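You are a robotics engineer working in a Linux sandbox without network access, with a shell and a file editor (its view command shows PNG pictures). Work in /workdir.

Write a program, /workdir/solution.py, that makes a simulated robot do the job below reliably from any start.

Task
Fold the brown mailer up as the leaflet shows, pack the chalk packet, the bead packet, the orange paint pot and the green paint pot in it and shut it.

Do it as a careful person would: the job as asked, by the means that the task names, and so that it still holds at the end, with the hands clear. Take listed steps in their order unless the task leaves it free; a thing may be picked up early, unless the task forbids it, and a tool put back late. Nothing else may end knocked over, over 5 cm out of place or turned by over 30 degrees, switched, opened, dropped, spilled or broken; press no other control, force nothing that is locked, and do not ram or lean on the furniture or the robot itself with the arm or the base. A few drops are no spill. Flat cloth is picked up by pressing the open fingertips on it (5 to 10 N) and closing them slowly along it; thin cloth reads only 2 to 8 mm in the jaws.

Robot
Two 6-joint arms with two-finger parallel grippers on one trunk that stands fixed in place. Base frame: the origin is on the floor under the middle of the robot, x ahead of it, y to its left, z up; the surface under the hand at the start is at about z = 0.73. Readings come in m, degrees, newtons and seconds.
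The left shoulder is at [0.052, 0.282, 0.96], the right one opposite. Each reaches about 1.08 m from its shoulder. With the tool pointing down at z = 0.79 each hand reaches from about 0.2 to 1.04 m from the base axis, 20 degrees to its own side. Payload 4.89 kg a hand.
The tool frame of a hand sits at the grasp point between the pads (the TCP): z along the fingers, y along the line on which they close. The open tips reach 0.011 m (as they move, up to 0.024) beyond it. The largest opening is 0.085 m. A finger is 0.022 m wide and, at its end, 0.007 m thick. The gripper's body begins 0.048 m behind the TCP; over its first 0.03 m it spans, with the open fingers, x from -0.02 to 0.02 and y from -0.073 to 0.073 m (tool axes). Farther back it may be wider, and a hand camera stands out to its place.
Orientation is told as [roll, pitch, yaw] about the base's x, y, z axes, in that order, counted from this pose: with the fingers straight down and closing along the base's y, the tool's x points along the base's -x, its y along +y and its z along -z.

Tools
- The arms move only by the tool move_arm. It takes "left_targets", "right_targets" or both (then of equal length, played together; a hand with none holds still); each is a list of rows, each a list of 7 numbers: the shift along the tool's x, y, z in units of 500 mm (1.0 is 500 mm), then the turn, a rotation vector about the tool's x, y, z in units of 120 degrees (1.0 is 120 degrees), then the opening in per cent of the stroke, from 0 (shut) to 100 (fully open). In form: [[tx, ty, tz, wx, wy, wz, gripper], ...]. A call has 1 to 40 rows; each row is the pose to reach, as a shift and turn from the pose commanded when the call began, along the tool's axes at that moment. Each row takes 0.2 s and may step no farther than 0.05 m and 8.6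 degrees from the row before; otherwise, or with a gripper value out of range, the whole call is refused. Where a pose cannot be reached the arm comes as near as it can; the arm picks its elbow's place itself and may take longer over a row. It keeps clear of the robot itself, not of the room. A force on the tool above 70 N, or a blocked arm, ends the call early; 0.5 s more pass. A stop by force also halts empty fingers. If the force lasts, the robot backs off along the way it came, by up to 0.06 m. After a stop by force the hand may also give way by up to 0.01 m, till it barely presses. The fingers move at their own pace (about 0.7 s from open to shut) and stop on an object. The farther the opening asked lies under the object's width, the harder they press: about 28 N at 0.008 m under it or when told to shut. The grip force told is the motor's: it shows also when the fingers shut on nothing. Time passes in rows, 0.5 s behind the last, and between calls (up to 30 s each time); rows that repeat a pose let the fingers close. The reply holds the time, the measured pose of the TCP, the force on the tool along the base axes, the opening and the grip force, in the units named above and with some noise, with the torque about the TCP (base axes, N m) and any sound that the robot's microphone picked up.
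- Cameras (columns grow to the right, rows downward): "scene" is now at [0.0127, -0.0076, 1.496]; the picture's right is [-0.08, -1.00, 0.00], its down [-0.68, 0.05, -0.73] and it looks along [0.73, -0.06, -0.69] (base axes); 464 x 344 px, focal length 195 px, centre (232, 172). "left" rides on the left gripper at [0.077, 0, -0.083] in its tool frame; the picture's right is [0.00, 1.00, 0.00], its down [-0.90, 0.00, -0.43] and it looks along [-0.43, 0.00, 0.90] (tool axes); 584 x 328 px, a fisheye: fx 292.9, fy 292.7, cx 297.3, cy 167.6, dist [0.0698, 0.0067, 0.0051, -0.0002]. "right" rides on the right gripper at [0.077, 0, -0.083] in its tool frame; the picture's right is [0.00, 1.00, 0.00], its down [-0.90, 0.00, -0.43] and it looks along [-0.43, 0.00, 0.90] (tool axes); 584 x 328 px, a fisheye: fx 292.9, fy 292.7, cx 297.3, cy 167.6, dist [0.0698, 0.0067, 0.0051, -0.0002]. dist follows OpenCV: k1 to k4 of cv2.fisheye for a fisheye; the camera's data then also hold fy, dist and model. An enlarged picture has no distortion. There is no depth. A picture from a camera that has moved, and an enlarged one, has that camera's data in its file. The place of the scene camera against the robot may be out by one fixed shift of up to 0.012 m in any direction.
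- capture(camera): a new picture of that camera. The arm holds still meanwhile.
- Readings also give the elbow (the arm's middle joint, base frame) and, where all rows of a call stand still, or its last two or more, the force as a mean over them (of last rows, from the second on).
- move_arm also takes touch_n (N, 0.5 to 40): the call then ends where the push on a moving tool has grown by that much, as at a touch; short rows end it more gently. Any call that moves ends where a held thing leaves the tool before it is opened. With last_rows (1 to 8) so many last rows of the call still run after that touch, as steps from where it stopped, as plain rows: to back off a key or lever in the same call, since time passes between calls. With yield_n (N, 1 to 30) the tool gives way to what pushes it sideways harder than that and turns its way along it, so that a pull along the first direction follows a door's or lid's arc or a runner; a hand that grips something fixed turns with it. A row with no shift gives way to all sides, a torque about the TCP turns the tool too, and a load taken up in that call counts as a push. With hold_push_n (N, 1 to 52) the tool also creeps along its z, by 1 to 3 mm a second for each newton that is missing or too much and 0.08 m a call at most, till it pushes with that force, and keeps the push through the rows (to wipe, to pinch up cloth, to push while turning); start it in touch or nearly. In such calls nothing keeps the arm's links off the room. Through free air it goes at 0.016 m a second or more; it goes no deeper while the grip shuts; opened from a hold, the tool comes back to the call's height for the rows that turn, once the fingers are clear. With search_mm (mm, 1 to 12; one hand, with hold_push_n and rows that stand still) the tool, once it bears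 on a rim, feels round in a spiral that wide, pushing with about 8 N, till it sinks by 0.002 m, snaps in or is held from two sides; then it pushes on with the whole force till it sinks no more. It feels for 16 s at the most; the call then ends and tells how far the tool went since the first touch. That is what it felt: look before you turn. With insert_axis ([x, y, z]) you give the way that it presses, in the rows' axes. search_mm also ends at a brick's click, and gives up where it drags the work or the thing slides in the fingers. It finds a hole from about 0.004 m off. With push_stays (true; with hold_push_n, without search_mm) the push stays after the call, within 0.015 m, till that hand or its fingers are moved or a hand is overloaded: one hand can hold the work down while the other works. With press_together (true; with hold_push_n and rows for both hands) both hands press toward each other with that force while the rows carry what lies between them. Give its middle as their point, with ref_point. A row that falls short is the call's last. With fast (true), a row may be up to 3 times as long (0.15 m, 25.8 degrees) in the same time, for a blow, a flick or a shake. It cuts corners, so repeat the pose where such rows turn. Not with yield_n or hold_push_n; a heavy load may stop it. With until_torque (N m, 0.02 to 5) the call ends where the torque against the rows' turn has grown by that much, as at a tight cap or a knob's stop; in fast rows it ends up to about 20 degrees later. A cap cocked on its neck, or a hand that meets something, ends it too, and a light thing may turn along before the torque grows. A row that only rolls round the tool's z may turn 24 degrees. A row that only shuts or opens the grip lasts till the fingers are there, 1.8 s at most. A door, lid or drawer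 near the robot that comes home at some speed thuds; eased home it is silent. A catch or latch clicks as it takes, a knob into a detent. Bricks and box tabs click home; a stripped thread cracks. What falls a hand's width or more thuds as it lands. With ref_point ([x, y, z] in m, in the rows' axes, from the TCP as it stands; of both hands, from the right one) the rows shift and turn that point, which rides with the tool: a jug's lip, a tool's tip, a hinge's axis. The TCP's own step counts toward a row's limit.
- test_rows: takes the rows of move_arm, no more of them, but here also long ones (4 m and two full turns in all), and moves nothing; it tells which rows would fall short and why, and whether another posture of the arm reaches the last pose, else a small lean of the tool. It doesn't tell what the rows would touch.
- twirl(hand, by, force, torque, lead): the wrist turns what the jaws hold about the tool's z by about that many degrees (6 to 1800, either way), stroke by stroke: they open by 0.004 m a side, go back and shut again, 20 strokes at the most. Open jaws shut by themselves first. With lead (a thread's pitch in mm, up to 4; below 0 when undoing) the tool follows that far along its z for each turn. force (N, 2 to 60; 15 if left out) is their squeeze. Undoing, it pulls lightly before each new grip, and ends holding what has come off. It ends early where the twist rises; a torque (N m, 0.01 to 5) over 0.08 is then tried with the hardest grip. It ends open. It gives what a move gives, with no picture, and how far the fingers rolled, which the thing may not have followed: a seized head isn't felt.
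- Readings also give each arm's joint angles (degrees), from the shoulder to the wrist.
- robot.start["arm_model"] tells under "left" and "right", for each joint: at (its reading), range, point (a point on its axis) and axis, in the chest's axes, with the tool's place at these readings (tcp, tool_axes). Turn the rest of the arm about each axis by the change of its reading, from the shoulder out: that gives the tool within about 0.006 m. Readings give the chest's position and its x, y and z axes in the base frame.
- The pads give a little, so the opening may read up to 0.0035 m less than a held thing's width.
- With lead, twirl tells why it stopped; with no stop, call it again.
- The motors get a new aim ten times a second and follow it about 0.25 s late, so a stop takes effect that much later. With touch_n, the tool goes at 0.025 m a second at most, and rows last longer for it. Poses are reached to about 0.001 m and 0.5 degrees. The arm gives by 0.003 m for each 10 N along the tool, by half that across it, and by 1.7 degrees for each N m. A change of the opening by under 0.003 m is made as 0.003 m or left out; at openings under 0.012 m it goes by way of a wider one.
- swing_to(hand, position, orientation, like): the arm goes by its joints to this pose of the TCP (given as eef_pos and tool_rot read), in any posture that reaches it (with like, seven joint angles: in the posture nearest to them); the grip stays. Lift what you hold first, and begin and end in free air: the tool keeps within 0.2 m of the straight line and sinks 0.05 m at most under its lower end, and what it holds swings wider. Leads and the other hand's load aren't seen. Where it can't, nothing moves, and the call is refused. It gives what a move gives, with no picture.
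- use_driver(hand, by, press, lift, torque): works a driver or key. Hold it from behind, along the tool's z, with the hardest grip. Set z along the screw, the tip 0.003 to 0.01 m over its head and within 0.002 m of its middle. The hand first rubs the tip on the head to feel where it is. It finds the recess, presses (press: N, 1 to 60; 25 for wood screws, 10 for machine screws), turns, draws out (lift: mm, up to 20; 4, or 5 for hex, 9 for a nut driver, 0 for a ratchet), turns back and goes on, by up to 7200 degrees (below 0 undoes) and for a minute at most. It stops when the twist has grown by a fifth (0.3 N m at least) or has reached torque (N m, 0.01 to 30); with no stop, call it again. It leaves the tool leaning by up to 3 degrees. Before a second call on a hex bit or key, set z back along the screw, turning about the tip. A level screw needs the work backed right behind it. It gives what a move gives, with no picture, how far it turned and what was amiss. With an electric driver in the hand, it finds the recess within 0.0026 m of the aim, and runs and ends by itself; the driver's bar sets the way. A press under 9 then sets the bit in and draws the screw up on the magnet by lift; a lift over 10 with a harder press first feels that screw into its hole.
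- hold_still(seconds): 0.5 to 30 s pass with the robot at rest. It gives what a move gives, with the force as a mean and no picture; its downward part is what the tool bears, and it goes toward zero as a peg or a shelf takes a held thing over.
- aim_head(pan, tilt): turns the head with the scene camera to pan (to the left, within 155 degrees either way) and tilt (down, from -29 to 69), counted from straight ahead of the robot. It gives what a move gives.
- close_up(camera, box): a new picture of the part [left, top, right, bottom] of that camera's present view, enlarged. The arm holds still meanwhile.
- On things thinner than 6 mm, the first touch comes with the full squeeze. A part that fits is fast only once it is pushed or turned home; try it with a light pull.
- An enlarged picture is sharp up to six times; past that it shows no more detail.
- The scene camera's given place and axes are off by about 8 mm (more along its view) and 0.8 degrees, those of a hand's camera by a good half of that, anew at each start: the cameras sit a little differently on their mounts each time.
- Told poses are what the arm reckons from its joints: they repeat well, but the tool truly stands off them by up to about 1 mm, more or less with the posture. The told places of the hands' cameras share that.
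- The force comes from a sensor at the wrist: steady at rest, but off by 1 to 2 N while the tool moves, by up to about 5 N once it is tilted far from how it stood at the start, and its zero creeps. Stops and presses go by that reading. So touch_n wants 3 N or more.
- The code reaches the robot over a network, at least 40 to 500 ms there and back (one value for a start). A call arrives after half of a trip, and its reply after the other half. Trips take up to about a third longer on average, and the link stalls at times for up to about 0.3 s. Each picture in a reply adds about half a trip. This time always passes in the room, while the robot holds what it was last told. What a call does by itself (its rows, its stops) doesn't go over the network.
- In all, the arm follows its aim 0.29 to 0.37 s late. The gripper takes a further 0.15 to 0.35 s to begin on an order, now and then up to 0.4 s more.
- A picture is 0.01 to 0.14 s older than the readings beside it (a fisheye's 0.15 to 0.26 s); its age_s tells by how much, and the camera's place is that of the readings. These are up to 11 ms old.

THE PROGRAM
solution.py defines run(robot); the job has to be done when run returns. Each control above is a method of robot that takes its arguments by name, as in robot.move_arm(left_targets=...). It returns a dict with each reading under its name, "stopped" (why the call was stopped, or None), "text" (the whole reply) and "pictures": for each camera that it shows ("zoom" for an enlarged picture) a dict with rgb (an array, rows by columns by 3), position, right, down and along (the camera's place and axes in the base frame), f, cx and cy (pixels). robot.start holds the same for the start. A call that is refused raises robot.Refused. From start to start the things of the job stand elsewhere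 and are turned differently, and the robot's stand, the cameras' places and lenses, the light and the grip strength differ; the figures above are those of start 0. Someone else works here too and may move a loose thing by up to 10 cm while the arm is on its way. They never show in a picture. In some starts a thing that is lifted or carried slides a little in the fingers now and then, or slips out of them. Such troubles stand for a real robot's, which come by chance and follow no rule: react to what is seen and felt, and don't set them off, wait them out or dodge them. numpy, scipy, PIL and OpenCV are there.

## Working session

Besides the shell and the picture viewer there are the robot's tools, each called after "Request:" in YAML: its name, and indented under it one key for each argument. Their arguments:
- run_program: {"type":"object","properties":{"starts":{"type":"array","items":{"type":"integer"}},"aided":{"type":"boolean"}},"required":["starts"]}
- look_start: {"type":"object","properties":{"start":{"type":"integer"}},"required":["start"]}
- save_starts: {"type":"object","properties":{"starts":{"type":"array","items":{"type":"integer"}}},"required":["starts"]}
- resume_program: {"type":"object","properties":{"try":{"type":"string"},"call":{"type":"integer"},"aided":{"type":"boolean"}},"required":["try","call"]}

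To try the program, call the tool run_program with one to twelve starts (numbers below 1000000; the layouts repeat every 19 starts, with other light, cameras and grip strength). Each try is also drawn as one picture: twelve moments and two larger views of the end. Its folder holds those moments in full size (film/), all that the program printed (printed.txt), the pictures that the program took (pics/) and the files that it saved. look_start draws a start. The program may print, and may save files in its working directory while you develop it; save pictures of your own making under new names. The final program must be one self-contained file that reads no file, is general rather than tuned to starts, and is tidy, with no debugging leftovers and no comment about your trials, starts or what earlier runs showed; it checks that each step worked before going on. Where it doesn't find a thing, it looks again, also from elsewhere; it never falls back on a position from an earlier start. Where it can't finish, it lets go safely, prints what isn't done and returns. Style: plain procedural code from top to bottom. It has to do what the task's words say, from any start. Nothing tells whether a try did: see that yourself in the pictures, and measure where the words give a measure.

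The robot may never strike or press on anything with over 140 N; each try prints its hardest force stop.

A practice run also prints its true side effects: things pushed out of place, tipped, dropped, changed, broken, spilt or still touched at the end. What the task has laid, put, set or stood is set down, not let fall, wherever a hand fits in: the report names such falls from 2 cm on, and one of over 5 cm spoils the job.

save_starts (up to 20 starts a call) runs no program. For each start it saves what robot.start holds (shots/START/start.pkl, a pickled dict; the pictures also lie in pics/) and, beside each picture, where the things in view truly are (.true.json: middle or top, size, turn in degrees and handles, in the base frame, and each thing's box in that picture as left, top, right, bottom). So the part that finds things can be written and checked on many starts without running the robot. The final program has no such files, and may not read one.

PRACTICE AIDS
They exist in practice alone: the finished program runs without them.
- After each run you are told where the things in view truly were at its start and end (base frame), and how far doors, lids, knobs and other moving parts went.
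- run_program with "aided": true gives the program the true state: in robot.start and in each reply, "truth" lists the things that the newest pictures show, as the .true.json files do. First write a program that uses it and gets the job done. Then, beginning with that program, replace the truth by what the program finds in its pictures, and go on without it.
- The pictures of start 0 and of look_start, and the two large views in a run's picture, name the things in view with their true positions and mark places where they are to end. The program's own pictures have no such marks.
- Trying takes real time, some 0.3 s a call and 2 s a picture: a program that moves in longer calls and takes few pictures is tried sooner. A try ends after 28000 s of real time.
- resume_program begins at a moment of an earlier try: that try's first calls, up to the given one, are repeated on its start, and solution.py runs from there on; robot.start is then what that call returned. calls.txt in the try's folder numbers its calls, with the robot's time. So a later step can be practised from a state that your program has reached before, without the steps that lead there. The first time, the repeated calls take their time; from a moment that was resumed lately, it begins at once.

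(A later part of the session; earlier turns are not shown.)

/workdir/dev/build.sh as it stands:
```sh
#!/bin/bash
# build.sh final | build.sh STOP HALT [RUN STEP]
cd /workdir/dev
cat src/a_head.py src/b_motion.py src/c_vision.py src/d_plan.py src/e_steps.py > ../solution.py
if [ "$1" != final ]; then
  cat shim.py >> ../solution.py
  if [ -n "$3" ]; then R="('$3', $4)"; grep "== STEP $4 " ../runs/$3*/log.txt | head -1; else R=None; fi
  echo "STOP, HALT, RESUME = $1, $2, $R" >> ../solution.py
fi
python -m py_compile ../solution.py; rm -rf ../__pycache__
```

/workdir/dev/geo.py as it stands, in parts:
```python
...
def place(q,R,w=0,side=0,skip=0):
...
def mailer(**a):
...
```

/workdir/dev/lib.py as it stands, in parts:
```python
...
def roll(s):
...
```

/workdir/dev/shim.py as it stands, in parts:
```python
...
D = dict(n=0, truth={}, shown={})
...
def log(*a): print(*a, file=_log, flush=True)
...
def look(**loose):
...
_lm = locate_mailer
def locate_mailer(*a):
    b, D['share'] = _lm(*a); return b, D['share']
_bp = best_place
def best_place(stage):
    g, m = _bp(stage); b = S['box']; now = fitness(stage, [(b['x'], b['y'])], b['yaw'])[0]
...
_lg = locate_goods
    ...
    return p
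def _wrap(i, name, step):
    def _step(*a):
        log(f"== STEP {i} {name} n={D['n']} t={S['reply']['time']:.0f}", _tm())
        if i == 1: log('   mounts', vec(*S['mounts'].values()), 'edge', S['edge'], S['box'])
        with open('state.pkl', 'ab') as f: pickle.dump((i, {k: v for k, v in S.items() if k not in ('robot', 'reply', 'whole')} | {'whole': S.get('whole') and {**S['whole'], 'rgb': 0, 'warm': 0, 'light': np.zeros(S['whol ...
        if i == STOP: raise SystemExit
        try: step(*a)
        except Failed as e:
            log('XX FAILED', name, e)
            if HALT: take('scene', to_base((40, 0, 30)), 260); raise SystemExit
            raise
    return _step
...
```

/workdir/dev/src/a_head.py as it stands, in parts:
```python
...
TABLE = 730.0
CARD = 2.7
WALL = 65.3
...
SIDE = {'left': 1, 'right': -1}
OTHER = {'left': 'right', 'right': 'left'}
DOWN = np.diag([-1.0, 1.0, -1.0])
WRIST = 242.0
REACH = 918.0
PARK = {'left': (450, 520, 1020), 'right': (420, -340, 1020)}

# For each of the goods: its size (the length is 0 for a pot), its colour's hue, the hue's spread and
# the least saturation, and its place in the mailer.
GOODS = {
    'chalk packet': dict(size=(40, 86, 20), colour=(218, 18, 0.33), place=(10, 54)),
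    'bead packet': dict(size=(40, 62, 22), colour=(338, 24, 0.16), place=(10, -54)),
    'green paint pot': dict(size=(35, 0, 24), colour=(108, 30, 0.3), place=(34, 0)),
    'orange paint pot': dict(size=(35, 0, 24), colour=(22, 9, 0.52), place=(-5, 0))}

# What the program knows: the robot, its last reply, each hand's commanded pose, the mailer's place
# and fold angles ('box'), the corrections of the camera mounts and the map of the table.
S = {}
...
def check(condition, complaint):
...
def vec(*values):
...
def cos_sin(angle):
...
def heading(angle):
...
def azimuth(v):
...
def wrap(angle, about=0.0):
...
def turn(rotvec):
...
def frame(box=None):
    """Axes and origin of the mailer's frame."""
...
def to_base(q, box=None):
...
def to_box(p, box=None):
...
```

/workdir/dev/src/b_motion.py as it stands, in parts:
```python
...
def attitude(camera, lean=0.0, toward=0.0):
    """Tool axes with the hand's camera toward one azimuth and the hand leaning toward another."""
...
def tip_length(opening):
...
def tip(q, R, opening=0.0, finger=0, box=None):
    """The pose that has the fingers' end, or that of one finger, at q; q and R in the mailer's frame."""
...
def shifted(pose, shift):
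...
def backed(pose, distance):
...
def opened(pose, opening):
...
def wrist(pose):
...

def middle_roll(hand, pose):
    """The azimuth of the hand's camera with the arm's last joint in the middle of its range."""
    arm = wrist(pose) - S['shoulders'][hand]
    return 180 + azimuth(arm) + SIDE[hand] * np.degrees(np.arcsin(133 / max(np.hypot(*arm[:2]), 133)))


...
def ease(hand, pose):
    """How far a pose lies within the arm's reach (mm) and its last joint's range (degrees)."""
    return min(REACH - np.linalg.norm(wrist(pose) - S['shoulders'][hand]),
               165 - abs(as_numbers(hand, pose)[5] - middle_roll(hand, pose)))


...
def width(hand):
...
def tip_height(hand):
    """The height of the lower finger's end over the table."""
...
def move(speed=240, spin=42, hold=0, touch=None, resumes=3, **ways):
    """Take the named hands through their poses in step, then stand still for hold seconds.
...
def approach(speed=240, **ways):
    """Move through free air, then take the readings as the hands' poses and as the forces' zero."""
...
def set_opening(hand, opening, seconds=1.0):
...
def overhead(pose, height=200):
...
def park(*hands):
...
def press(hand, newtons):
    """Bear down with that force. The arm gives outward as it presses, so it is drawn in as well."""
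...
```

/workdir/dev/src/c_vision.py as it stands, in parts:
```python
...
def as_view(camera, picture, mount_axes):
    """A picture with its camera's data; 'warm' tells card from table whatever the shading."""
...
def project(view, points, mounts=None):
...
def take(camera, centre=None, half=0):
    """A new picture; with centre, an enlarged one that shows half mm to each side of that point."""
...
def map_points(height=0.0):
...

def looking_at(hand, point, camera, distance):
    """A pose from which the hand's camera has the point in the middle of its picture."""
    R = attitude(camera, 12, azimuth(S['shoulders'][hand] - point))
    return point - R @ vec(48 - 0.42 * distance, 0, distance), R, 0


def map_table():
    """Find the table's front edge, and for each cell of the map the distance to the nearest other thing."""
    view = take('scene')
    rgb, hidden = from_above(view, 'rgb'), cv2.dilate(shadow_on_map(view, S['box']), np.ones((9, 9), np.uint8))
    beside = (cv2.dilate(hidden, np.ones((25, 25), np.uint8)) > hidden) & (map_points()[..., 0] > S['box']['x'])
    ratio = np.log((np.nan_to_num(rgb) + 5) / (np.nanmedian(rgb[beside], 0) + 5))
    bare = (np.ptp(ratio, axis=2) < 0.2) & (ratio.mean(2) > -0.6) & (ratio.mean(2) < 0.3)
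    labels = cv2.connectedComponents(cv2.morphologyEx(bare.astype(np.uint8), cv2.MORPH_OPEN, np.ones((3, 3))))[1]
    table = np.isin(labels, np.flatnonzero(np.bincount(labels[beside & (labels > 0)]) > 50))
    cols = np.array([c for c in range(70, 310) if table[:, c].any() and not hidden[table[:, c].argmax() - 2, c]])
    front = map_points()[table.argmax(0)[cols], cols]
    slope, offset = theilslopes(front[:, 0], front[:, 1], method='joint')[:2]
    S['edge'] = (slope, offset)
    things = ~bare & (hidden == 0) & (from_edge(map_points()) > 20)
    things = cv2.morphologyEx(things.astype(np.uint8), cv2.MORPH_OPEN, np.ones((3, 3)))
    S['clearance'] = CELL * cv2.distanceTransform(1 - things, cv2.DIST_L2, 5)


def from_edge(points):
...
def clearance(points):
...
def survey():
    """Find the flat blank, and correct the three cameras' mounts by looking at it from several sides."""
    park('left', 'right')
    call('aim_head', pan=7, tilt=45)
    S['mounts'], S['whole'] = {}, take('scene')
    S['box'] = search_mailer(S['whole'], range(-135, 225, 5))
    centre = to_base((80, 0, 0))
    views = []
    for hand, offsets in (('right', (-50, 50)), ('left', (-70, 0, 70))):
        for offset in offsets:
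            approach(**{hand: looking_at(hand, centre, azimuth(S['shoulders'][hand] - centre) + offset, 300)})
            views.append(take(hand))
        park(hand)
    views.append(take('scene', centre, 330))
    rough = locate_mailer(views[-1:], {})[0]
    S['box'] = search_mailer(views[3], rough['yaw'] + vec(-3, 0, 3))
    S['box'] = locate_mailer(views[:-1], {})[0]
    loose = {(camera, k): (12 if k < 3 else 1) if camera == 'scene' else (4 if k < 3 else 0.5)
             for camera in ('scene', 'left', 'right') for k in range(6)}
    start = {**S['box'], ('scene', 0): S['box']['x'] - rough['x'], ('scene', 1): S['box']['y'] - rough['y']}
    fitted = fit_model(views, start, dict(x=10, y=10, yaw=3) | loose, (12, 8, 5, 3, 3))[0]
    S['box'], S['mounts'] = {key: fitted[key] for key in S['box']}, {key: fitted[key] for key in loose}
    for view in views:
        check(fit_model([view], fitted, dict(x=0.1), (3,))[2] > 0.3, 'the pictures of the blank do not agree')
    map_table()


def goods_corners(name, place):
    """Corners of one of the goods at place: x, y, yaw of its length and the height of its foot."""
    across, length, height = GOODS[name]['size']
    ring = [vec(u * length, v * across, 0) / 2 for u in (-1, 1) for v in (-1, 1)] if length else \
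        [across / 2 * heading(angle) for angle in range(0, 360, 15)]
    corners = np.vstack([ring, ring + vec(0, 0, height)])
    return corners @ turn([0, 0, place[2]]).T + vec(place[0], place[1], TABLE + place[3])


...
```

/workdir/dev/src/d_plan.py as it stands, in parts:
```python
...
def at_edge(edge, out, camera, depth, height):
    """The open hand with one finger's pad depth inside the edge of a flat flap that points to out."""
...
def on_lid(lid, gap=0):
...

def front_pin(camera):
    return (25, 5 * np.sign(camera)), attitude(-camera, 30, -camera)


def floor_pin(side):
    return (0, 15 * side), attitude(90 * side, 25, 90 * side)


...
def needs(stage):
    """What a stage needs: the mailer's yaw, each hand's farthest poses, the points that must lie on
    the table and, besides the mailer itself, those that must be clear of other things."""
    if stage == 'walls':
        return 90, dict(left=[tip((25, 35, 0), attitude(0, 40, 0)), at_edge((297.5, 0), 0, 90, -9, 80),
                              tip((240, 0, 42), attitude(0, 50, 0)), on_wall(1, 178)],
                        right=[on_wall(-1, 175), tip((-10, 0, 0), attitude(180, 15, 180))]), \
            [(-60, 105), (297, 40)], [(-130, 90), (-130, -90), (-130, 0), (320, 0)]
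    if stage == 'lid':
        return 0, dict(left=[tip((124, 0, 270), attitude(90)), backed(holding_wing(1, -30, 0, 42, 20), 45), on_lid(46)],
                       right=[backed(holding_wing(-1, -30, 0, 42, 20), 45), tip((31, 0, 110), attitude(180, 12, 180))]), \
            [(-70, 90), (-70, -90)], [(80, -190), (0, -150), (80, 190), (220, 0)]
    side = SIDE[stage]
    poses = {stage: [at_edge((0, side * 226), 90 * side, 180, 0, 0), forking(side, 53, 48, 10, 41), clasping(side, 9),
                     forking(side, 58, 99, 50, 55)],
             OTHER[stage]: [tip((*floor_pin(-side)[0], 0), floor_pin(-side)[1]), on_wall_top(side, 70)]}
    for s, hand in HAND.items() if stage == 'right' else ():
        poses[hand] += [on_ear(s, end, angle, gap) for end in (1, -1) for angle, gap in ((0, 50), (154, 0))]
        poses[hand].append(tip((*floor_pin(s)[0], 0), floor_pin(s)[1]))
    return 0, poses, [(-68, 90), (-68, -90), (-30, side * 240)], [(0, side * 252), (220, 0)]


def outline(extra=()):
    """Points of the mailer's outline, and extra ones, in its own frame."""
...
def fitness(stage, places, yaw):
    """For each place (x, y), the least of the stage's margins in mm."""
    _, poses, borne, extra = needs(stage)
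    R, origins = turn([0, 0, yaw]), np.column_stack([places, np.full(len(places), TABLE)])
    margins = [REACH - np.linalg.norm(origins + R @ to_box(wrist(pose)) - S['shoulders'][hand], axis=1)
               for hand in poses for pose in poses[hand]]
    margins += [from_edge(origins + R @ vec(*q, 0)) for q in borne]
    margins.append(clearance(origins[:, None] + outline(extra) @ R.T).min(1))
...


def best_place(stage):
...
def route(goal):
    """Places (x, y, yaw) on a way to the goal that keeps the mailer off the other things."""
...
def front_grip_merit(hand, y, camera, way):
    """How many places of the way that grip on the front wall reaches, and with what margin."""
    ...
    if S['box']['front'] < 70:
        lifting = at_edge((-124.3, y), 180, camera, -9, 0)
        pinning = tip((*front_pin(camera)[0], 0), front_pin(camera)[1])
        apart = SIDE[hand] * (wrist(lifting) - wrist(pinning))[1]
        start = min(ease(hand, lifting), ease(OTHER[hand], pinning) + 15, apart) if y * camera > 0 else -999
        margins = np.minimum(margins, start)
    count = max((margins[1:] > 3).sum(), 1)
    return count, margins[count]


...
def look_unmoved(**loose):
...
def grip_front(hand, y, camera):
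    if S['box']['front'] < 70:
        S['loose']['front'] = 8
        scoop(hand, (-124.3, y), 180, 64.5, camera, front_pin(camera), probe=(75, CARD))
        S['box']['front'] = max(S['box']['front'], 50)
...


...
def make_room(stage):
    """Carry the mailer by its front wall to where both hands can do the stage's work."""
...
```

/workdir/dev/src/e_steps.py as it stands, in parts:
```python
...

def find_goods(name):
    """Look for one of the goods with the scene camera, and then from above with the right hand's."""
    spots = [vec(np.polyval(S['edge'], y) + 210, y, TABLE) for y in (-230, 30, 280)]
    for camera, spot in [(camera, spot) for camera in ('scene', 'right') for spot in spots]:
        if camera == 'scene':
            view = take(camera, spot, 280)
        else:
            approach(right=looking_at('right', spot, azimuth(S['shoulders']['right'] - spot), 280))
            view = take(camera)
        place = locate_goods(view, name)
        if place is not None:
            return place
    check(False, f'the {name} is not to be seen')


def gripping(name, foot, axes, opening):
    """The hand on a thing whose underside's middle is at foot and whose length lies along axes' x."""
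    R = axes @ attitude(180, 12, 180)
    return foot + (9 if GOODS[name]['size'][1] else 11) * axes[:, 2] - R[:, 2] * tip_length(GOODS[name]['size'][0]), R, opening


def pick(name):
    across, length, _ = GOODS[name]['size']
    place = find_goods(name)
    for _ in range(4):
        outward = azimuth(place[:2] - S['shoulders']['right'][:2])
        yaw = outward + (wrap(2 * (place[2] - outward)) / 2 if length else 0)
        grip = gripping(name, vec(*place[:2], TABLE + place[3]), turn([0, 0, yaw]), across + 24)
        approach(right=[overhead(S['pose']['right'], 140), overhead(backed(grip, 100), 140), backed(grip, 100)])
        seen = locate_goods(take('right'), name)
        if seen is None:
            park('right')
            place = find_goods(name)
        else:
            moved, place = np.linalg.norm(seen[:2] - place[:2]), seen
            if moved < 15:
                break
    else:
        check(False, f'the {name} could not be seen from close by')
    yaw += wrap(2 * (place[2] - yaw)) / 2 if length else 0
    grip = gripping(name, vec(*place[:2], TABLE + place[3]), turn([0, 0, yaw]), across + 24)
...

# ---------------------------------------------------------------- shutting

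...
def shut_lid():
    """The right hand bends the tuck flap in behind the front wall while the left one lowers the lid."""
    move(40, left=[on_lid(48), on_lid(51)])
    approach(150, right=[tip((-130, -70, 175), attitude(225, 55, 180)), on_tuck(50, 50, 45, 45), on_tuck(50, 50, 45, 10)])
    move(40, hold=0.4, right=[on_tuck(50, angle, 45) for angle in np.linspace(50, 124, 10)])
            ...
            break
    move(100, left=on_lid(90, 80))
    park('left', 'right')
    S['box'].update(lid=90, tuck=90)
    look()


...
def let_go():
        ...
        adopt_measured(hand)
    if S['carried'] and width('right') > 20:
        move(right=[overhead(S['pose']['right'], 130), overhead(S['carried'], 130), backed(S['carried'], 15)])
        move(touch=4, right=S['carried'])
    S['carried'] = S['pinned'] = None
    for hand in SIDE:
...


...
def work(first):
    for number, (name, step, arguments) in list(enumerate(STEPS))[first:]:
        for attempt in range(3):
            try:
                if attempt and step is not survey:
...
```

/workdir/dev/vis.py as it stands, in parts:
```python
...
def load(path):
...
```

```bash
cd /workdir/dev; cp -r src src_bak1; python - <<'E'
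import re
def sub(f,a,b,n=1):
    s=open('src/'+f).read(); assert s.count(a)>=1,(f,a); open('src/'+f,'w').write(s.replace(a,b) if n==0 else s.replace(a,b,n))
sub('a_head.py',"WRIST = 242.0\nREACH = 918.0\n","WRIST = 242.0\nWRIST_LINK = 100.0\nARM_OFFSET = 133.0\nARM_LENGTH = 812.0\n")
sub('b_motion.py','''def middle_roll(hand, pose):
    """The azimuth of the hand's camera with the arm's last joint in the middle of its range."""
    arm = wrist(pose) - S['shoulders'][hand]
    return 180 + azimuth(arm) + SIDE[hand] * np.degrees(np.arcsin(133 / max(np.hypot(*arm[:2]), 133)))
''','''def arm_plane(hand, wrists):
    """The azimuth of the plane that the arm bends in, and how far out and up the wrist lies in it."""
    x, y, up = (wrists - S['shoulders'][hand]).T
    out = np.sqrt(np.maximum(x ** 2 + y ** 2 - ARM_OFFSET ** 2, 1))
    return azimuth((x, y)) + SIDE[hand] * azimuth((out, ARM_OFFSET)), out, up


def spare_reach(hand, wrists, along):
    """How much farther the arm could stretch, with its wrist at these points and the tool along that axis."""
    plane, out, up = arm_plane(hand, wrists)
    c, s = cos_sin(plane)
    c, s = cos_sin(azimuth((-along[2], along[0] * c + along[1] * s)))
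    return ARM_LENGTH - np.hypot(out - WRIST_LINK * c, up - WRIST_LINK * s)


def middle_roll(hand, pose):
    """The azimuth of the hand's camera with the arm's last joint in the middle of its range."""
    return 180 + arm_plane(hand, wrist(pose))[0]
''')
sub('b_motion.py',"min(REACH - np.linalg.norm(wrist(pose) - S['shoulders'][hand]),","min(spare_reach(hand, wrist(pose), pose[1][:, 2]),")
sub('d_plan.py',"[REACH - np.linalg.norm(origins + R @ to_box(wrist(pose)) - S['shoulders'][hand], axis=1)","[spare_reach(hand, origins + R @ to_box(wrist(pose)), R @ frame()[0].T @ pose[1][:, 2])")
sub('d_plan.py','''def front_pin(camera):
    return (25, 5 * np.sign(camera)), attitude(-camera, 30, -camera)
''','''def front_pin(y, camera):
    return (25, y - 30 * np.sign(camera)), attitude(-camera, 30, -camera)
''')
sub('d_plan.py','''        lifting = at_edge((-124.3, y), 180, camera, -9, 0)
        pinning = tip((*front_pin(camera)[0], 0), front_pin(camera)[1])
        apart = SIDE[hand] * (wrist(lifting) - wrist(pinning))[1]
        start = min(ease(hand, lifting), ease(OTHER[hand], pinning) + 15, apart) if y * camera > 0 else -999
        margins = np.minimum(margins, start)
    count = max((margins[1:] > 3).sum(), 1)
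    return count, margins[count]
''','''        lifting, pinning = at_edge((-124.3, y), 180, camera, -9, 0), on_floor(*front_pin(y, camera))
        apart = SIDE[hand] * (wrist(lifting) - wrist(pinning))[1]
        margins = np.minimum(margins, min(ease(hand, lifting), ease(OTHER[hand], pinning), apart - 70))
    count = max((margins[1:] > 0).sum(), 1)
    return count, margins[count]
''')
sub('d_plan.py',"front_pin(camera), probe","front_pin(y, camera), probe")
sub('d_plan.py',"def front_pin(",'''def on_floor(q, R):
    return tip((*q, 0), R)


def front_pin(''')
sub('d_plan.py',"tip((*floor_pin(-side)[0], 0), floor_pin(-side)[1])","on_floor(*floor_pin(-side))")
sub('d_plan.py',"tip((*floor_pin(s)[0], 0), floor_pin(s)[1])","on_floor(*floor_pin(s))")
E
cat > t5.py <<'E'
import pickle,json,numpy as np,time,sys
exec(''.join(open('src/'+f).read() for f in ('a_head.py','b_motion.py','c_vision.py','d_plan.py')))
np.set_printoptions(precision=0,suppress=True,linewidth=200)
S['shoulders']={'left':vec(60,420,960),'right':vec(60,-420,960)}
def limits(stage):
    _,poses,borne,extra=needs(stage)
    m={f'{h[0]}{i}':spare_reach(h,wrist(p),p[1][:,2]) for h in poses for i,p in enumerate(poses[h])}
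    m.update({f'e{i}':from_edge(to_base((*q,0))) for i,q in enumerate(borne)}); m['c']=clearance(to_base(outline(extra))).min()
    return ' '.join(f'{k}:{v:.0f}' for k,v in m.items() if v<15)
for n,(T,edge,cl) in pickle.load(open('/tmp/maps.pkl','rb')).items():
    tr=json.load(open(f'../shots/{n}/pics/000_scene.true.json')); tr={x['name']:x for x in (tr if isinstance(tr,list) else tr['things'])}
    c=1000*np.mean([tr[g]['centre'] for g in GOODS],0); q=(map_points()-c)@turn([0,0,tr['chalk packet']['yaw']])
    th=(abs(q[...,0])<86)&(abs(q[...,1])<130)|(from_edge(map_points(0)) if S.update(edge=edge) else map_points()[...,0]>edge[1]+490)
    S['clearance']=4*cv2.distanceTransform(1-th.astype(np.uint8),cv2.DIST_L2,5)
    S['box']={**T,'front':0}; o=[]; t0=time.time()
    for stage,upd in (('walls',{}),('right',dict(front=90,back=90,lid=-23)),('left',{'right outer':90,'right top':80,'right inner':100,**{f'{a} {b} ear':90 for a in SIDE for b in('front','back')}}),('lid',{'left outer':90,'left top':80,'left inner':100})):
        S['box'].update(upd)
        for _ in range(4):
            b=S['box']; g,m=best_place(stage); now=fitness(stage,[(b['x'],b['y'])],b['yaw'])[0]
            if b['front']>35 and abs(wrap(b['yaw']-needs(stage)[0]))<16 and now>=min(m-6,12): o.append(f'[{limits(stage)}] |'); break
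            if b['front']<70: g[:2]-=18*heading(g[2])[:2]
            way=route(g); low=min(clearance(to_base(outline(),w)).min() for w in way)
            grips={(hand,y,camera):front_grip_merit(hand,y,camera,way) for hand in SIDE for y in(-35,35) for camera in(90,-90)}
            k=max(grips,key=grips.get); o.append(f"{g} {k[0][0]}{k[1]},{k[2]} n{grips[k][0]} m{grips[k][1]:.0f}"+(f' way{low:.0f}' if low<25 else '')); S['box'].update(way[grips[k][0]-1])
            if b['front']<70: b['front']=50; b['x'],b['y']=to_base((18,0,0))[:2]
    print(n,*o)
E
python t5.py
```

```text
0 [760. 182.  90.] l-35,90 n12 m78 [] | [740. 190.   0.] l-35,90 n12 m87 [] | [] | [720. 150.   0.] l-35,90 n12 m87 [] |
1 [670. 102.  90.] l-35,90 n12 m78 [] | [670. 120.   0.] l-35,90 n12 m94 [] | [] | [] |
2 [720. 152.  90.] l-35,90 n12 m17 [] | [710. 170.   0.] l-35,90 n12 m89 [] | [] | [] |
3 [610.  12.  90.] l-35,90 n12 m88 way20 [] | [580. 100.   0.] l-35,90 n12 m99 way25 [] | [] | [] |
4 [760.  22.  90.] r35,-90 n12 m5 [] | [740.  60.   0.] l35,90 n12 m92 [] | [] | [720. 150.   0.] r-35,-90 n12 m101 [] |
5 [690.  82.  90.] l-35,90 n12 m61 way22 [] | [720. 160.   0.] l-35,90 n12 m90 [] | [] | [] |
6 [710. 182.  90.] l-35,90 n12 m61 [] | [710. 220.   0.] l-35,90 n12 m85 [] | [] | [r0:12] |
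7 [750.  -8.  90.] l-35,90 n12 m36 way24 [] | [750.  80.   0.] l35,90 n12 m90 [] | [] | [700. 110.   0.] r-35,-90 n12 m102 [] |
8 [790. 162.  90.] l35,-90 n5 m2 way12 [800. 152.  90.] r35,90 n1 m-78 way24 [800. 152.  90.] r35,90 n1 m-87 way24 [800. 152.  90.] r35,90 n1 m-97 way24 [760. 270.  -6.] l-35,90 n12 m73 way17 [] | [760. 180.   0.] l-35,90 n12 m73 [] | [740. 180.   0.] l-35,90 n12 m87 [r0:2 e0:4 e1:6 c:0] |
9 [710.  92.  90.] r35,-90 n12 m11 [] | [730. 170.   0.] l-35,90 n12 m89 [] | [] | [r0:14] |
10 [770. 162.  90.] r35,-90 n12 m14 way20 [] | [730. 200.   0.] l-35,90 n12 m86 [] | [] | [700. 180.   0.] l-35,90 n12 m86 [] |
11 [740. 172.  90.] r35,-90 n12 m15 [] | [680. 300.   0.] l-35,90 n12 m77 [] | [650. 280.   0.] l35,-90 n12 m78 [] | [630. 260.   0.] l-35,90 n12 m79 [] |
12 [710. 152.  90.] l-35,90 n12 m51 [] | [700. 220.   0.] l-35,90 n12 m85 [] | [] | [] |
13 [720. 182.  90.] l-35,90 n12 m47 way20 [] | [720. 210.   0.] l-35,90 n12 m85 [] | [] | [690. 200.   0.] l-35,90 n12 m85 [] |
14 [760.  92.  90.] l-35,90 n12 m45 way0 [] | [740. 180.   0.] l-35,90 n12 m88 [] | [] | [720. 150.   0.] l-35,90 n12 m88 [] |
15 [720.  52.  90.] l-35,90 n12 m65 [] | [720.  70.   0.] l-35,90 n12 m97 [] | [] | [690.  90.   0.] r35,-90 n12 m107 [] |
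16 [720. 122.  90.] l-35,90 n12 m48 [] | [720. 140.   0.] l-35,90 n12 m91 [] | [] | [] |
17 [700. 142.  90.] l-35,90 n12 m87 [] | [700. 180.   0.] l-35,90 n12 m88 [] | [] | [] |
18 [800. 122.  90.] r35,-90 n12 m10 [] | [770. 160.  -6.] l35,90 n12 m73 [] | [] | [740. 150.   0.] l-35,90 n12 m82 [l0:13 r0:12 e0:10 e1:10] |
```

```bash
cd /workdir/dev; python - <<'E'
def sub(f,a,b,n=1):
    s=open('src/'+f).read(); assert s.count(a)>=1,(f,a); open('src/'+f,'w').write(s.replace(a,b) if n==0 else s.replace(a,b,n))
def between(f,a,b,new):
    s=open('src/'+f).read(); i=s.index(a); j=s.index(b,i) if b else len(s); open('src/'+f,'w').write(s[:i]+new+s[j:])
between('d_plan.py','def front_pin(','def floor_pin(','''def front_pin(hand, y):
    """The better of two ways for the other hand to hold the floor while this one lifts the front wall at y.

    Gives its margin of reach and of room between the arms, and the way.
    """
    ways = []
    for side in (1, -1):
        pinning = (30, y + 30 * side), attitude(90 * side, 30, 90 * side)
        apart = SIDE[hand] * (to_base((-100, y, 0)) - wrist(on_floor(*pinning)))[1]
        ways.append((min(ease(OTHER[hand], on_floor(*pinning)), apart - 70), pinning))
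    return max(ways, key=lambda way: way[0])


''')
between('d_plan.py',"        lifting, pinning = at_edge","    count = max(",'''        lifting = ease(hand, at_edge((-124.3, y), 180, camera, -9, 0))
        margins = np.minimum(margins, min(lifting, front_pin(hand, y)[0]))
''')
sub('d_plan.py',"front_pin(y, camera), probe","front_pin(hand, y)[1], probe")

between('a_head.py',"# For each of the goods","# What the program knows",'''# For each of the goods: its breadth, length (0 if it is round) and height, as it should lie and as it lies
# on its side; its colour's hue, the hue's spread, the least saturation and brightness; its place in the mailer.
GOODS = {
    'chalk packet': dict(sizes=[(40, 86, 20), (20, 86, 40)], colour=(218, 18, 0.33, 0.13), place=(10, 54)),
    'bead packet': dict(sizes=[(40, 62, 22), (22, 62, 40)], colour=(338, 24, 0.16, 0.13), place=(10, -54)),
    'green paint pot': dict(sizes=[(35, 0, 24), (24, 30, 33)], colour=(108, 30, 0.3, 0.13), place=(34, 0)),
    'orange paint pot': dict(sizes=[(35, 0, 24), (24, 30, 33)], colour=(25, 11, 0.56, 0.55), place=(-5, 0))}

''')
between('c_vision.py','def goods_corners(',None,'''def goods_corners(size, x, y, yaw, foot):
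    """The lower and the upper corners of a thing whose underside lies foot over the table."""
    across, length, height = size
    ring = [vec(u * length, v * across, 0) / 2 for u in (-1, 1) for v in (-1, 1)] if length else \\
        [across / 2 * heading(angle) for angle in range(0, 360, 15)]
    return np.array([ring, ring + vec(0, 0, height)]) @ turn([0, 0, yaw]).T + vec(x, y, TABLE + foot)


def colour_patches(view, name):
    """The patches of that thing's colour over the table: their outlines and about where they lie."""
    hue, spread, saturation, brightness = GOODS[name]['colour']
    hsv = cv2.cvtColor(cv2.GaussianBlur(view['rgb'], (0, 0), 0.7) / 255, cv2.COLOR_RGB2HSV)
    mask = (np.abs(wrap(hsv[..., 0] - hue)) < spread) & (hsv[..., 1] > saturation) & (hsv[..., 2] > brightness)
    mask = cv2.morphologyEx(mask.astype(np.uint8), cv2.MORPH_CLOSE, np.ones((5, 5)))
    points = map_points(22).reshape(-1, 3)
    pixels = project(view, points)
    patches = []
    for contour in cv2.findContours(mask, cv2.RETR_EXTERNAL, cv2.CHAIN_APPROX_NONE)[0]:
        hull = cv2.convexHull(contour)
        moments = cv2.moments(hull)
        if moments['m00'] > 60:
            middle = vec(moments['m10'], moments['m01']) / moments['m00']
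            point = points[np.linalg.norm(pixels - middle, axis=1).argmin()]
            if from_edge(point) > 0:
                patches.append((hull[:, 0].astype(float), point))
    return patches


def locate_goods(view, name):
    """Where the view shows that thing: the middle of its underside, the yaw of its length and its size.

    Its top must show whole; its sides may be too dark to show. It may lie on its side or on another thing.
    """
    directions = np.array([cos_sin(angle) for angle in range(0, 360, 15)]).T
    flat, on_side = GOODS[name]['sizes']
    best = (0.09, None)
    for hull, point in colour_patches(view, name):
        extent = (hull @ directions).max(0)
        breadth = (extent + np.roll(extent, 12)).min()
        for size, foot, doubt in ((flat, 3, 0), (flat, 25, 0.015), (on_side, 2, 0.02)):
            def misses(values):
                corners = project(view, goods_corners(size, *values, foot)) @ directions
                return np.append(np.clip(extent, corners[1].max(0), corners.max((0, 1))) - extent,
                                 0.1 * (corners.max((0, 1)) - extent))

            for yaw in (1, 60, 120) if size[1] else (1,):
                fit = least_squares(misses, [point[0], point[1], yaw], loss='soft_l1', max_nfev=20)
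                miss = np.sqrt(np.mean(fit.fun[:24] ** 2)) / breadth + doubt
                if miss < best[0]:
                    best = (miss, dict(foot=vec(*fit.x[:2], TABLE + foot), yaw=fit.x[2], size=size))
    return best[1]
''')
E
python t5.py | sed -n '3p;5p;9,12p;19p'
cat > t6.py <<'E'
# goods vision on the pictures of earlier runs
import pickle,json,glob,sys,time,numpy as np
src=''.join(open('src/'+f).read() for f in ('a_head.py','b_motion.py','c_vision.py')).replace("yaw=fit.x[2], size=size)","yaw=fit.x[2], size=size, miss=miss)")
exec(src)
np.set_printoptions(precision=1,suppress=True,linewidth=200)
def state(run,k):
    with open(f'../runs/{run}/state.pkl','rb') as f:
        while True:
            i,s,d=pickle.load(f)
            if i==k: return s,d
for run in sys.argv[1:]:
    s,d=state(run,15); S.update(s); n0=d['n']; tr={g:1000*vec(*d['truth'][g]['centre']) for g in GOODS}; s2,d2=state(run,19); tr2={g:1000*vec(*d2['truth'][g]['centre']) for g in GOODS}
    fs=sorted(glob.glob(f'../runs/{run}/pics/*.png')); print(run)
    for f in fs[-32:]:
        j=json.load(open(f[:-4]+'.json')); cam='right' if 'right' in f else 'scene'
        j['rgb']=cv2.imread(f)[...,::-1]
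        M=np.eye(3)
        if cam=='right':
            A=np.column_stack([j[k] for k in('right','down','along')]); M=A@np.column_stack([(0,1,0),(-.903,0,-.43),(-.43,0,.903)]).T
        v=as_view(cam,j,M); o=[]; t0=time.time()
        for g in GOODS:
            p=locate_goods(v,g)
            if p:
                e=min([p['foot']-tr[g],p['foot']-tr2[g]],key=np.linalg.norm)[:2]
                o.append(f"{g[:3]}{e} {p['miss']:.3f}"+('' if p['size']==GOODS[g]['sizes'][0] else ' SIDE')+(' HIGH' if p['foot'][2]>740 else ''))
        if o: print('  ',f[-13:-4],*o,f'{time.time()-t0:.1f}s')
E
python t6.py 050_start5 050_start14 2>&1 | cut -c1-170
```

```text
2 [720. 152.  90.] r35,90 n12 m65 [] | [710. 170.   0.] l-35,90 n12 m89 [] | [] | [] |
4 [760.  22.  90.] r35,90 n12 m84 [] | [740.  60.   0.] l35,90 n12 m92 [] | [] | [720. 150.   0.] r-35,-90 n12 m101 [] |
8 [790. 162.  90.] l35,90 n12 m26 way12 [] | [760. 270.  -6.] l-35,90 n12 m73 way17 [] | [760. 180.   0.] l-35,90 n12 m73 [] | [740. 180.   0.] l-35,90 n12 m87 [r0:2 e0:4 e1:6 c:0] |
9 [710.  92.  90.] r-35,90 n12 m81 [] | [730. 170.   0.] l-35,90 n12 m89 [] | [] | [r0:14] |
10 [770. 162.  90.] r35,90 n12 m32 way20 [] | [730. 200.   0.] l-35,90 n12 m86 [] | [] | [700. 180.   0.] l-35,90 n12 m86 [] |
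11 [740. 172.  90.] r35,90 n12 m73 [] | [680. 300.   0.] l-35,90 n12 m77 [] | [650. 280.   0.] l35,-90 n12 m78 [] | [630. 260.   0.] l-35,90 n12 m79 [] |
18 [800. 122.  90.] r35,90 n12 m14 [] | [770. 160.  -6.] l35,90 n12 m73 [] | [] | [740. 150.   0.] l-35,90 n12 m82 [l0:13 r0:12 e0:10 e1:10] |
050_start5
   /163_zoom cha[214.6  22.4] 0.061 SIDE ora[-10.    5.1] 0.071 SIDE 0.2s
   /204_zoom ora[-9.8  5. ] 0.072 SIDE 0.1s
   /206_zoom ora[-2.6  0.7] 0.044 0.2s
   /249_zoom ora[-2.5  0.8] 0.043 0.1s
   /250_zoom cha[-5.8  0.8] 0.018 bea[-3.9  0.7] 0.011 gre[-2.   0.4] 0.008 ora[-2.5  0.8] 0.012 0.2s
   252_right cha[-1.9 -0.1] 0.017 bea[-0.8  1.3] 0.011 0.2s
   /258_zoom cha[268.   36.3] 0.062 SIDE 0.2s
   269_right cha[-0.1 -1.9] 0.014 bea[-28.2  43.5] 0.057 SIDE ora[-3.   1.9] 0.015 0.2s
   /271_zoom bea[-34.2  11.9] 0.082 SIDE gre[-2.   0.5] 0.008 ora[-2.6  0.9] 0.010 0.2s
   /272_zoom cha[ 61.  -14.4] 0.079 SIDE ora[-2.8  1. ] 0.014 0.2s
   275_right cha[ 2.4 -3.4] 0.025 bea[-2.6 -0.8] 0.014 gre[-0.5 -1. ] 0.011 ora[-1.  -1.4] 0.016 0.2s
   278_right bea[-0.3  0.6] 0.008 0.2s
   /283_zoom cha[265.4  34.5] 0.051 SIDE bea[  19.7 -182.3] 0.073 SIDE 0.3s
   295_right cha[ 0.3 -1.8] 0.013 bea[-0.4  0. ] 0.020 ora[-2.9  1.8] 0.016 0.2s
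   /297_zoom gre[-2.   0.4] 0.008 ora[-2.6  0.8] 0.010 0.2s
   /298_zoom cha[ 61.1 -13.3] 0.082 SIDE bea[0.4 0.8] 0.020 ora[-2.8  1. ] 0.014 0.2s
   /299_zoom bea[0.6 0.7] 0.021 0.1s
   301_right cha[ 2.4 -2.8] 0.027 gre[-0.3 -0.6] 0.008 ora[-1.  -1.1] 0.016 0.2s
   303_right gre[ 0.3 -0.4] 0.003 ora[-0.2 -0.3] 0.006 0.1s
   /308_zoom cha[266.2  34.9] 0.051 SIDE bea[0.5 0.6] 0.021 gre[ 19.  140.7] 0.043 0.3s
   317_right cha[ 0.1 -1.8] 0.013 bea[-0.8 -0.1] 0.022 gre[ 0.6 -0.4] 0.007 ora[-2.5  1.3] 0.019 0.2s
   /319_zoom ora[-2.6  0.8] 0.012 0.1s
   /320_zoom cha[ 63.4 -12.2] 0.073 SIDE bea[0.3 0.9] 0.019 gre[1.1 0.7] 0.014 ora[-2.8  1. ] 0.015 0.2s
   /321_zoom bea[0.6 0.7] 0.020 gre[1.2 0.8] 0.009 0.2s
   323_right cha[ 2.4 -2.5] 0.029 gre[2.4 2.2] 0.020 ora[-0.8 -1.2] 0.018 0.2s
   325_right ora[-0.5 -0.4] 0.005 0.1s
   /330_zoom cha[271.4  34.9] 0.059 SIDE bea[0.7 0.6] 0.020 gre[1.8 0.7] 0.009 0.3s
   338_right cha[ 0.  -1.1] 0.010 bea[-0.5  0.4] 0.019 gre[0.3 0. ] 0.009 ora[0.7 0.5] 0.016 0.2s
   /342_zoom bea[0.6 0.6] 0.021 gre[1.8 0.7] 0.010 ora[1.1 1.1] 0.014 0.2s
   /351_zoom bea[9.4 1.3] 0.025 gre[11.1  1.3] 0.013 ora[7.9 1.8] 0.017 0.2s
050_start14
   /014_left bea[-0.6 67.9] 0.056 gre[ 0.4 51.6] 0.040 ora[-5.7 52.2] 0.057 0.2s
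   /017_left gre[-1.4 44. ] 0.029 ora[-7.3 44.4] 0.034 0.2s
   /019_zoom gre[-0.6  0.8] 0.034 ora[-10.3   2.9] 0.050 SIDE 0.1s
   /024_zoom gre[-1.3  0.7] 0.009 ora[-0.9 -0. ] 0.018 0.1s
   /060_zoom gre[-12.6   6. ] 0.079 SIDE 0.1s
   /127_zoom gre[-10.2   2.6] 0.047 SIDE ora[-11.4   3.9] 0.057 SIDE 0.1s
   /161_zoom gre[-10.1   2.6] 0.047 SIDE ora[-11.   4.] 0.055 SIDE 0.1s
   /205_zoom gre[-10.2   2.6] 0.047 SIDE ora[-11.3   4. ] 0.057 SIDE 0.1s
   /208_zoom gre[-10.4   2.8] 0.046 SIDE ora[-11.8   3.9] 0.056 SIDE 0.1s
   /249_zoom gre[-10.5   2.8] 0.045 SIDE ora[-11.8   4. ] 0.055 SIDE 0.1s
   /250_zoom cha[-2.   1.1] 0.016 bea[-1.8  0.3] 0.011 gre[-0.9  0.3] 0.006 ora[-0.5 -0.3] 0.009 0.2s
   252_right cha[ 0.4 -1.8] 0.024 bea[ 1.  -1.6] 0.012 ora[ 0.1 -1.3] 0.021 0.2s
   /257_zoom cha[-108.   182.4] 0.077 SIDE gre[-9.9  5.1] 0.067 SIDE 0.2s
   269_right cha[-0.4 -2.7] 0.019 gre[-2.7  2.8] 0.012 ora[-4.2  3.6] 0.025 0.2s
   /271_zoom bea[-2.3  0.6] 0.012 gre[-0.8  0.4] 0.006 ora[-2.2 -2. ] 0.042 0.1s
   273_right bea[-0.  -1.9] 0.016 gre[-0.1  0.7] 0.014 ora[ -8.3 -14.2] 0.062 SIDE 0.2s
   /278_zoom bea[-23.4 173.5] 0.069 SIDE gre[-8.6  4.5] 0.070 SIDE 0.2s
   290_right cha[ 0.2 -2.6] 0.017 bea[ 0.1 -0.3] 0.029 gre[-1.7  2.7] 0.012 ora[-2.9  3. ] 0.017 0.2s
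   /292_zoom gre[-0.9  0.3] 0.006 ora[-3.6 -1.4] 0.033 0.1s
   294_right gre[-0.7 -0.8] 0.003 ora[-1.4 -1.5] 0.011 0.1s
   /300_zoom bea[4.7 0.2] 0.064 gre[-17.1  67.5] 0.048 SIDE 0.2s
   308_right cha[ 0.1 -2.6] 0.018 bea[-0.3  0.1] 0.023 gre[-0.3 -0.7] 0.007 ora[-3.5  3.9] 0.019 0.2s
   /310_zoom ora[-0.6 -0.4] 0.013 0.1s
   312_right ora[-0.7 -1.8] 0.006 0.1s
   /317_zoom bea[4.4 0.4] 0.056 gre[0.6 0.3] 0.006 0.2s
   326_right cha[-0.  -1.6] 0.020 bea[-0.4 -0.4] 0.025 gre[-0.7 -0.8] 0.009 ora[-0.  -0.8] 0.018 0.2s
   /329_zoom bea[ 4.6 -0. ] 0.057 gre[0.7 0.2] 0.008 ora[1.2 0.6] 0.026 0.2s
   /339_zoom bea[14.4 -0.3] 0.057 gre[10.1  0.1] 0.012 ora[10.8  0.7] 0.022 0.2s
```

```bash
cd /workdir/dev; cat > ed.py <<'E'
def sub(f,a,b,n=1):
    s=open('src/'+f).read(); assert s.count(a)>=1,(f,a); open('src/'+f,'w').write(s.replace(a,b) if n==0 else s.replace(a,b,n))
def between(f,a,b,new):
    s=open('src/'+f).read(); i=s.index(a); j=s.index(b,i) if b else len(s); open('src/'+f,'w').write(s[:i]+new+s[j:])
E
python - <<'E'
from ed import *
sub('c_vision.py',"""    best = (0.09, None)
    for hull""","""    sightings = []
    for hull""")
sub('c_vision.py',"""                if miss < best[0]:
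                    best = (miss, dict(foot=vec(*fit.x[:2], TABLE + foot), yaw=fit.x[2], size=size))
    return best[1]
""","""                if miss < 0.09:
                    sightings.append(dict(foot=vec(*fit.x[:2], TABLE + foot), yaw=fit.x[2], size=size, miss=miss))
    return min(sightings, key=lambda seen: seen['miss'], default=None)
""")
sub('c_vision.py',"the middle of its underside, the yaw of its length and its size.","its underside's middle, its length's yaw, its size, and the misfit.")
between('c_vision.py','def looking_at(','def map_table(','''def view_from_above(hand, point, distance, offset=0):
    """A picture of the point by that hand's camera; offset turns it from the shoulder's side."""
    toward = azimuth(S['shoulders'][hand] - point)
    R = attitude(toward + offset, 12, toward)
    pose = point - R @ vec(48 - 0.42 * distance, 0, distance), R, 0
    approach(**{hand: [overhead(S['pose'][hand], 170), pose]})
    return take(hand)


''')
sub('c_vision.py','''        for offset in offsets:
            approach(**{hand: looking_at(hand, centre, azimuth(S['shoulders'][hand] - centre) + offset, 300)})
            views.append(take(hand))
''','''        views += [view_from_above(hand, centre, 300, offset) for offset in offsets]
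''')
between('e_steps.py','def find_goods(','# ---------------------------------------------------------------- shutting','''def find_goods(name):
    """Look for one of the goods with the scene camera, and then from above with the right hand's."""
    spots = [vec(np.polyval(S['edge'], y) + 210, y, TABLE) for y in (-230, 30, 280)]
    park('right')
    for spot in spots:
        seen = locate_goods(take('scene', spot, 280), name)
        if seen and seen['miss'] < 0.035:
            return seen
    sightings = []
    for spot in [to_base((12, -60, 0)), *spots]:
        seen = locate_goods(view_from_above('right', spot, 290), name)
        if seen and seen['miss'] < 0.045:
            return seen
        sightings += [seen] if seen else []
    check(sightings, f'the {name} is not to be seen')
    return min(sightings, key=lambda seen: seen['miss'])


def in_mailer(seen):
    return (np.abs(to_box(seen['foot'])[:2]) < (59, 88)).all()


def gripping(foot, yaw, size, opening):
    """The hand on a thing whose underside's middle is at foot and whose length points to yaw."""
    R = attitude(yaw + 180, 12, yaw + 180)
    return foot + (0, 0, size[2] / 2) - R[:, 2] * tip_length(size[0]), R, opening


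def grip_for(seen):
    outward = azimuth(seen['foot'] - S['shoulders']['right'])
    yaw = outward + (wrap(2 * (seen['yaw'] - outward)) / 2 if seen['size'][1] else 0)
    return gripping(seen['foot'], yaw, seen['size'], seen['size'][0] + 24)


def holds_goods():
    return S['carried'] is not None and abs(width('right') - S['carried']['size'][0]) < 4


def pick(name, seen):
    for _ in range(3):
        above = backed(grip_for(seen), 100)
        approach(right=[overhead(S['pose']['right'], 140), overhead(above, 140), above])
        before, seen = seen, locate_goods(take('right'), name)
        check(seen, f'the {name} is no longer where it was seen')
        if np.linalg.norm((seen['foot'] - before['foot'])[:2]) < 15:
            break
    grip = grip_for(seen)
    move(150, right=[backed(grip, 80), backed(grip, 30)])
    if move(touch=6, right=grip):
        move(30, right=backed(S['pose']['right'], 4))
    set_opening('right', seen['size'][0] - 8, 1.2)
    S['carried'] = {**seen, 'pose': S['pose']['right']}
    check(holds_goods(), f'the {name} is not in the fingers')


def put_in(name):
    """A pot is set down in its place. A packet is set down near the middle and slid to its side."""
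    size, (x, y) = S['carried']['size'], GOODS[name]['place']
    side = np.sign(y)

    def carrying(x, y, height):
        return gripping(to_base((x, y, height)), S['box']['yaw'], size, size[0] - 8)

    approach(150, right=[shifted(S['pose']['right'], (0, 0, 52)), carrying(0, -230, 55)])
    check(holds_goods(), f'the {name} slipped out of the fingers')
    look_unmoved()
    approach(150, right=[carrying(x - 8, -160, 95), carrying(x - 8, 18 * side, 95), carrying(x - 4, 18 * side, 35)])
    check(holds_goods(), f'the {name} slipped out of the fingers')
    move(touch=4, right=carrying(x, 18 * side, CARD - 2.5))
    set_opening('right', size[0] + 6, 0.8)
    S['carried'] = None
    move(50, right=backed(S['pose']['right'], 35))
    if side:
        R = attitude(180, 12, 180)
        approach(70, right=[opened(S['pose']['right'], 0), tip((x - 4, -18 * side, 40), R)])
        if not move(touch=4, right=tip((x, -18 * side, 9), R)):
            move(40, hold=0.2, right=[tip((x, y - side * (size[0] / 2 + 10), 9), R), tip((x, 10 * side, 12), R)])
    move(150, right=backed(S['pose']['right'], 90))


def drag(start, end):
    """Bear lightly on a thing's top with shut fingers, and draw it along; x and y in the mailer's frame."""
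    R = attitude(180, 12, 180)
    approach(right=[overhead(S['pose']['right'], 170), tip((*start, 150), R), tip((*start, 58), R)])
    if move(touch=3, right=tip((*start, 14), R)):
        press('right', 5)
        move(30, hold=0.2, right=shifted(S['pose']['right'], to_base((*end, 0)) - to_base((*start, 0))))
    move(150, right=backed(S['pose']['right'], 110))
    park('right')
    look()


def pack(name):
    """A thing that lies too near a wall for the open fingers, or off its place inside, is drawn along."""
    make_room('lid')
    seen = find_goods(name)
    if not in_mailer(seen):
        x, y, _ = to_box(seen['foot'])
        if abs(x) < 110 and abs(y) < 160:
            drag((x, np.sign(y) * max(abs(y), 123) if abs(y) > 92 else y), (x, np.sign(y) * 185))
            seen = find_goods(name)
        pick(name, seen)
        put_in(name)
    for attempt in range(4):
        seen = locate_goods(view_from_above('right', to_base((12, 0, 0)), 200, -30), name)
        check(seen and in_mailer(seen), f'the {name} is not in the mailer')
        here = to_box(seen['foot'])[:2]
        lack, bounds = GOODS[name]['place'] - here, ((-28, -48), (40, 48))
        if (np.abs(lack) < (8, 12)).all() or attempt == 3:
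            return
        drag(np.clip(here, *bounds), np.clip(np.clip(here, *bounds) + lack, *bounds))


''')
sub('e_steps.py','''    if S['carried'] and width('right') > 20:
        move(right=[overhead(S['pose']['right'], 130), overhead(S['carried'], 130), backed(S['carried'], 15)])
        move(touch=4, right=S['carried'])
''','''    if holds_goods():
        origin = S['carried']['pose']
        move(150, right=[overhead(S['pose']['right'], 130), overhead(origin, 130), backed(origin, 25)])
        move(touch=4, right=backed(origin, -2))
''')
sub('e_steps.py',"for attempt in range(3):\n            try:","for attempt in range(4):\n            try:")
sub('e_steps.py','''    move(40, left=[on_lid(48), on_lid(51)])
''','''    if np.linalg.norm(S['pose']['left'][0] - on_lid(46)[0]) > 30:
        approach(left=[tip((30, 130, 250), attitude(180, 20, 90)), on_lid(30, 40), on_lid(30, 6)])
    move(40, left=[on_lid(46), on_lid(51)])
''')
sub('e_steps.py','''    move(100, left=on_lid(90, 80))
    park('left', 'right')
    S['box'].update(lid=90, tuck=90)
    look()
''','''    height = tip_height('left')
    move(100, left=on_lid(90, 80))
    check(height < WALL + 4.5, 'the lid does not go down')
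    park('right')
    S['box'].update(lid=90, tuck=90)
    box, share = locate_mailer([view_from_above('left', to_base((0, 0, 30)), 250, -60)], dict(lid=10))
    park('left')
    check(share > 0.5 and box['lid'] > 84, 'the lid does not stay shut')
''')
s=open('shim.py').read()
i=s.index("def locate_goods"); j=s.index("def _wrap")
s=s[:i]+'''def locate_goods(view, name):
    p = _lg(view, name); t = D['truth'].get(name)
    log('   GOODS', name[:5], view['camera'], p and (to_box(p['foot']), round(p['yaw']), p['size'], round(p['miss'], 3)), 'err', p and t and np.r_[p['foot'][:2] - 1000 * vec(*t['centre'][:2]), wrap(2 * (p['yaw'] - t['yaw'] - 90)) / 2])
    return p
'''+s[j:]
s=s.replace("b, D['share'] = _lm(*a); return b, D['share']","b, D['share'] = _lm(*a)\n    if list(a[1]) == ['lid']: log('   FINAL lid', b['lid'], D['share'])\n    return b, D['share']")
open('shim.py','w').write(s)
E
sed -i 's/np.round(p.\(foot\|yaw\)/X/' shim.py; ./build.sh None True 050_start5 15
```

```text
== STEP 15 pack the chalk packet n=208 t=586 @-0.4,-0.8,0.0
```

```bash
cd /workdir/dev; cat >> shim.py <<'E'
DROP = {}
_put = put_in
def put_in(name):
    if DROP.get(name):
        x, y, h = DROP[name].pop(0); size = S['carried']['size']
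        c = lambda x, y, h: gripping(to_base((x, y, h)), S['box']['yaw'], size, size[0] - 8)
        approach(150, right=[shifted(S['pose']['right'], (0, 0, 52)), c(0, -230, 55), c(x, min(y, -160), h), c(x, y, h)])
        set_opening('right', size[0] + 8); set_opening('right', size[0] - 8)
        check(False, 'test drop')
    _put(name)
E
./build.sh None False 050_start5 15; echo "DROP={'chalk packet':[(2,-118,95)],'bead packet':[(2,-80,95)],'green paint pot':[(26,-50,95)],'orange paint pot':[(-13,-94,95)]}" >> ../solution.py
```

```text
== STEP 15 pack the chalk packet n=208 t=586 @-0.4,-0.8,0.0
```

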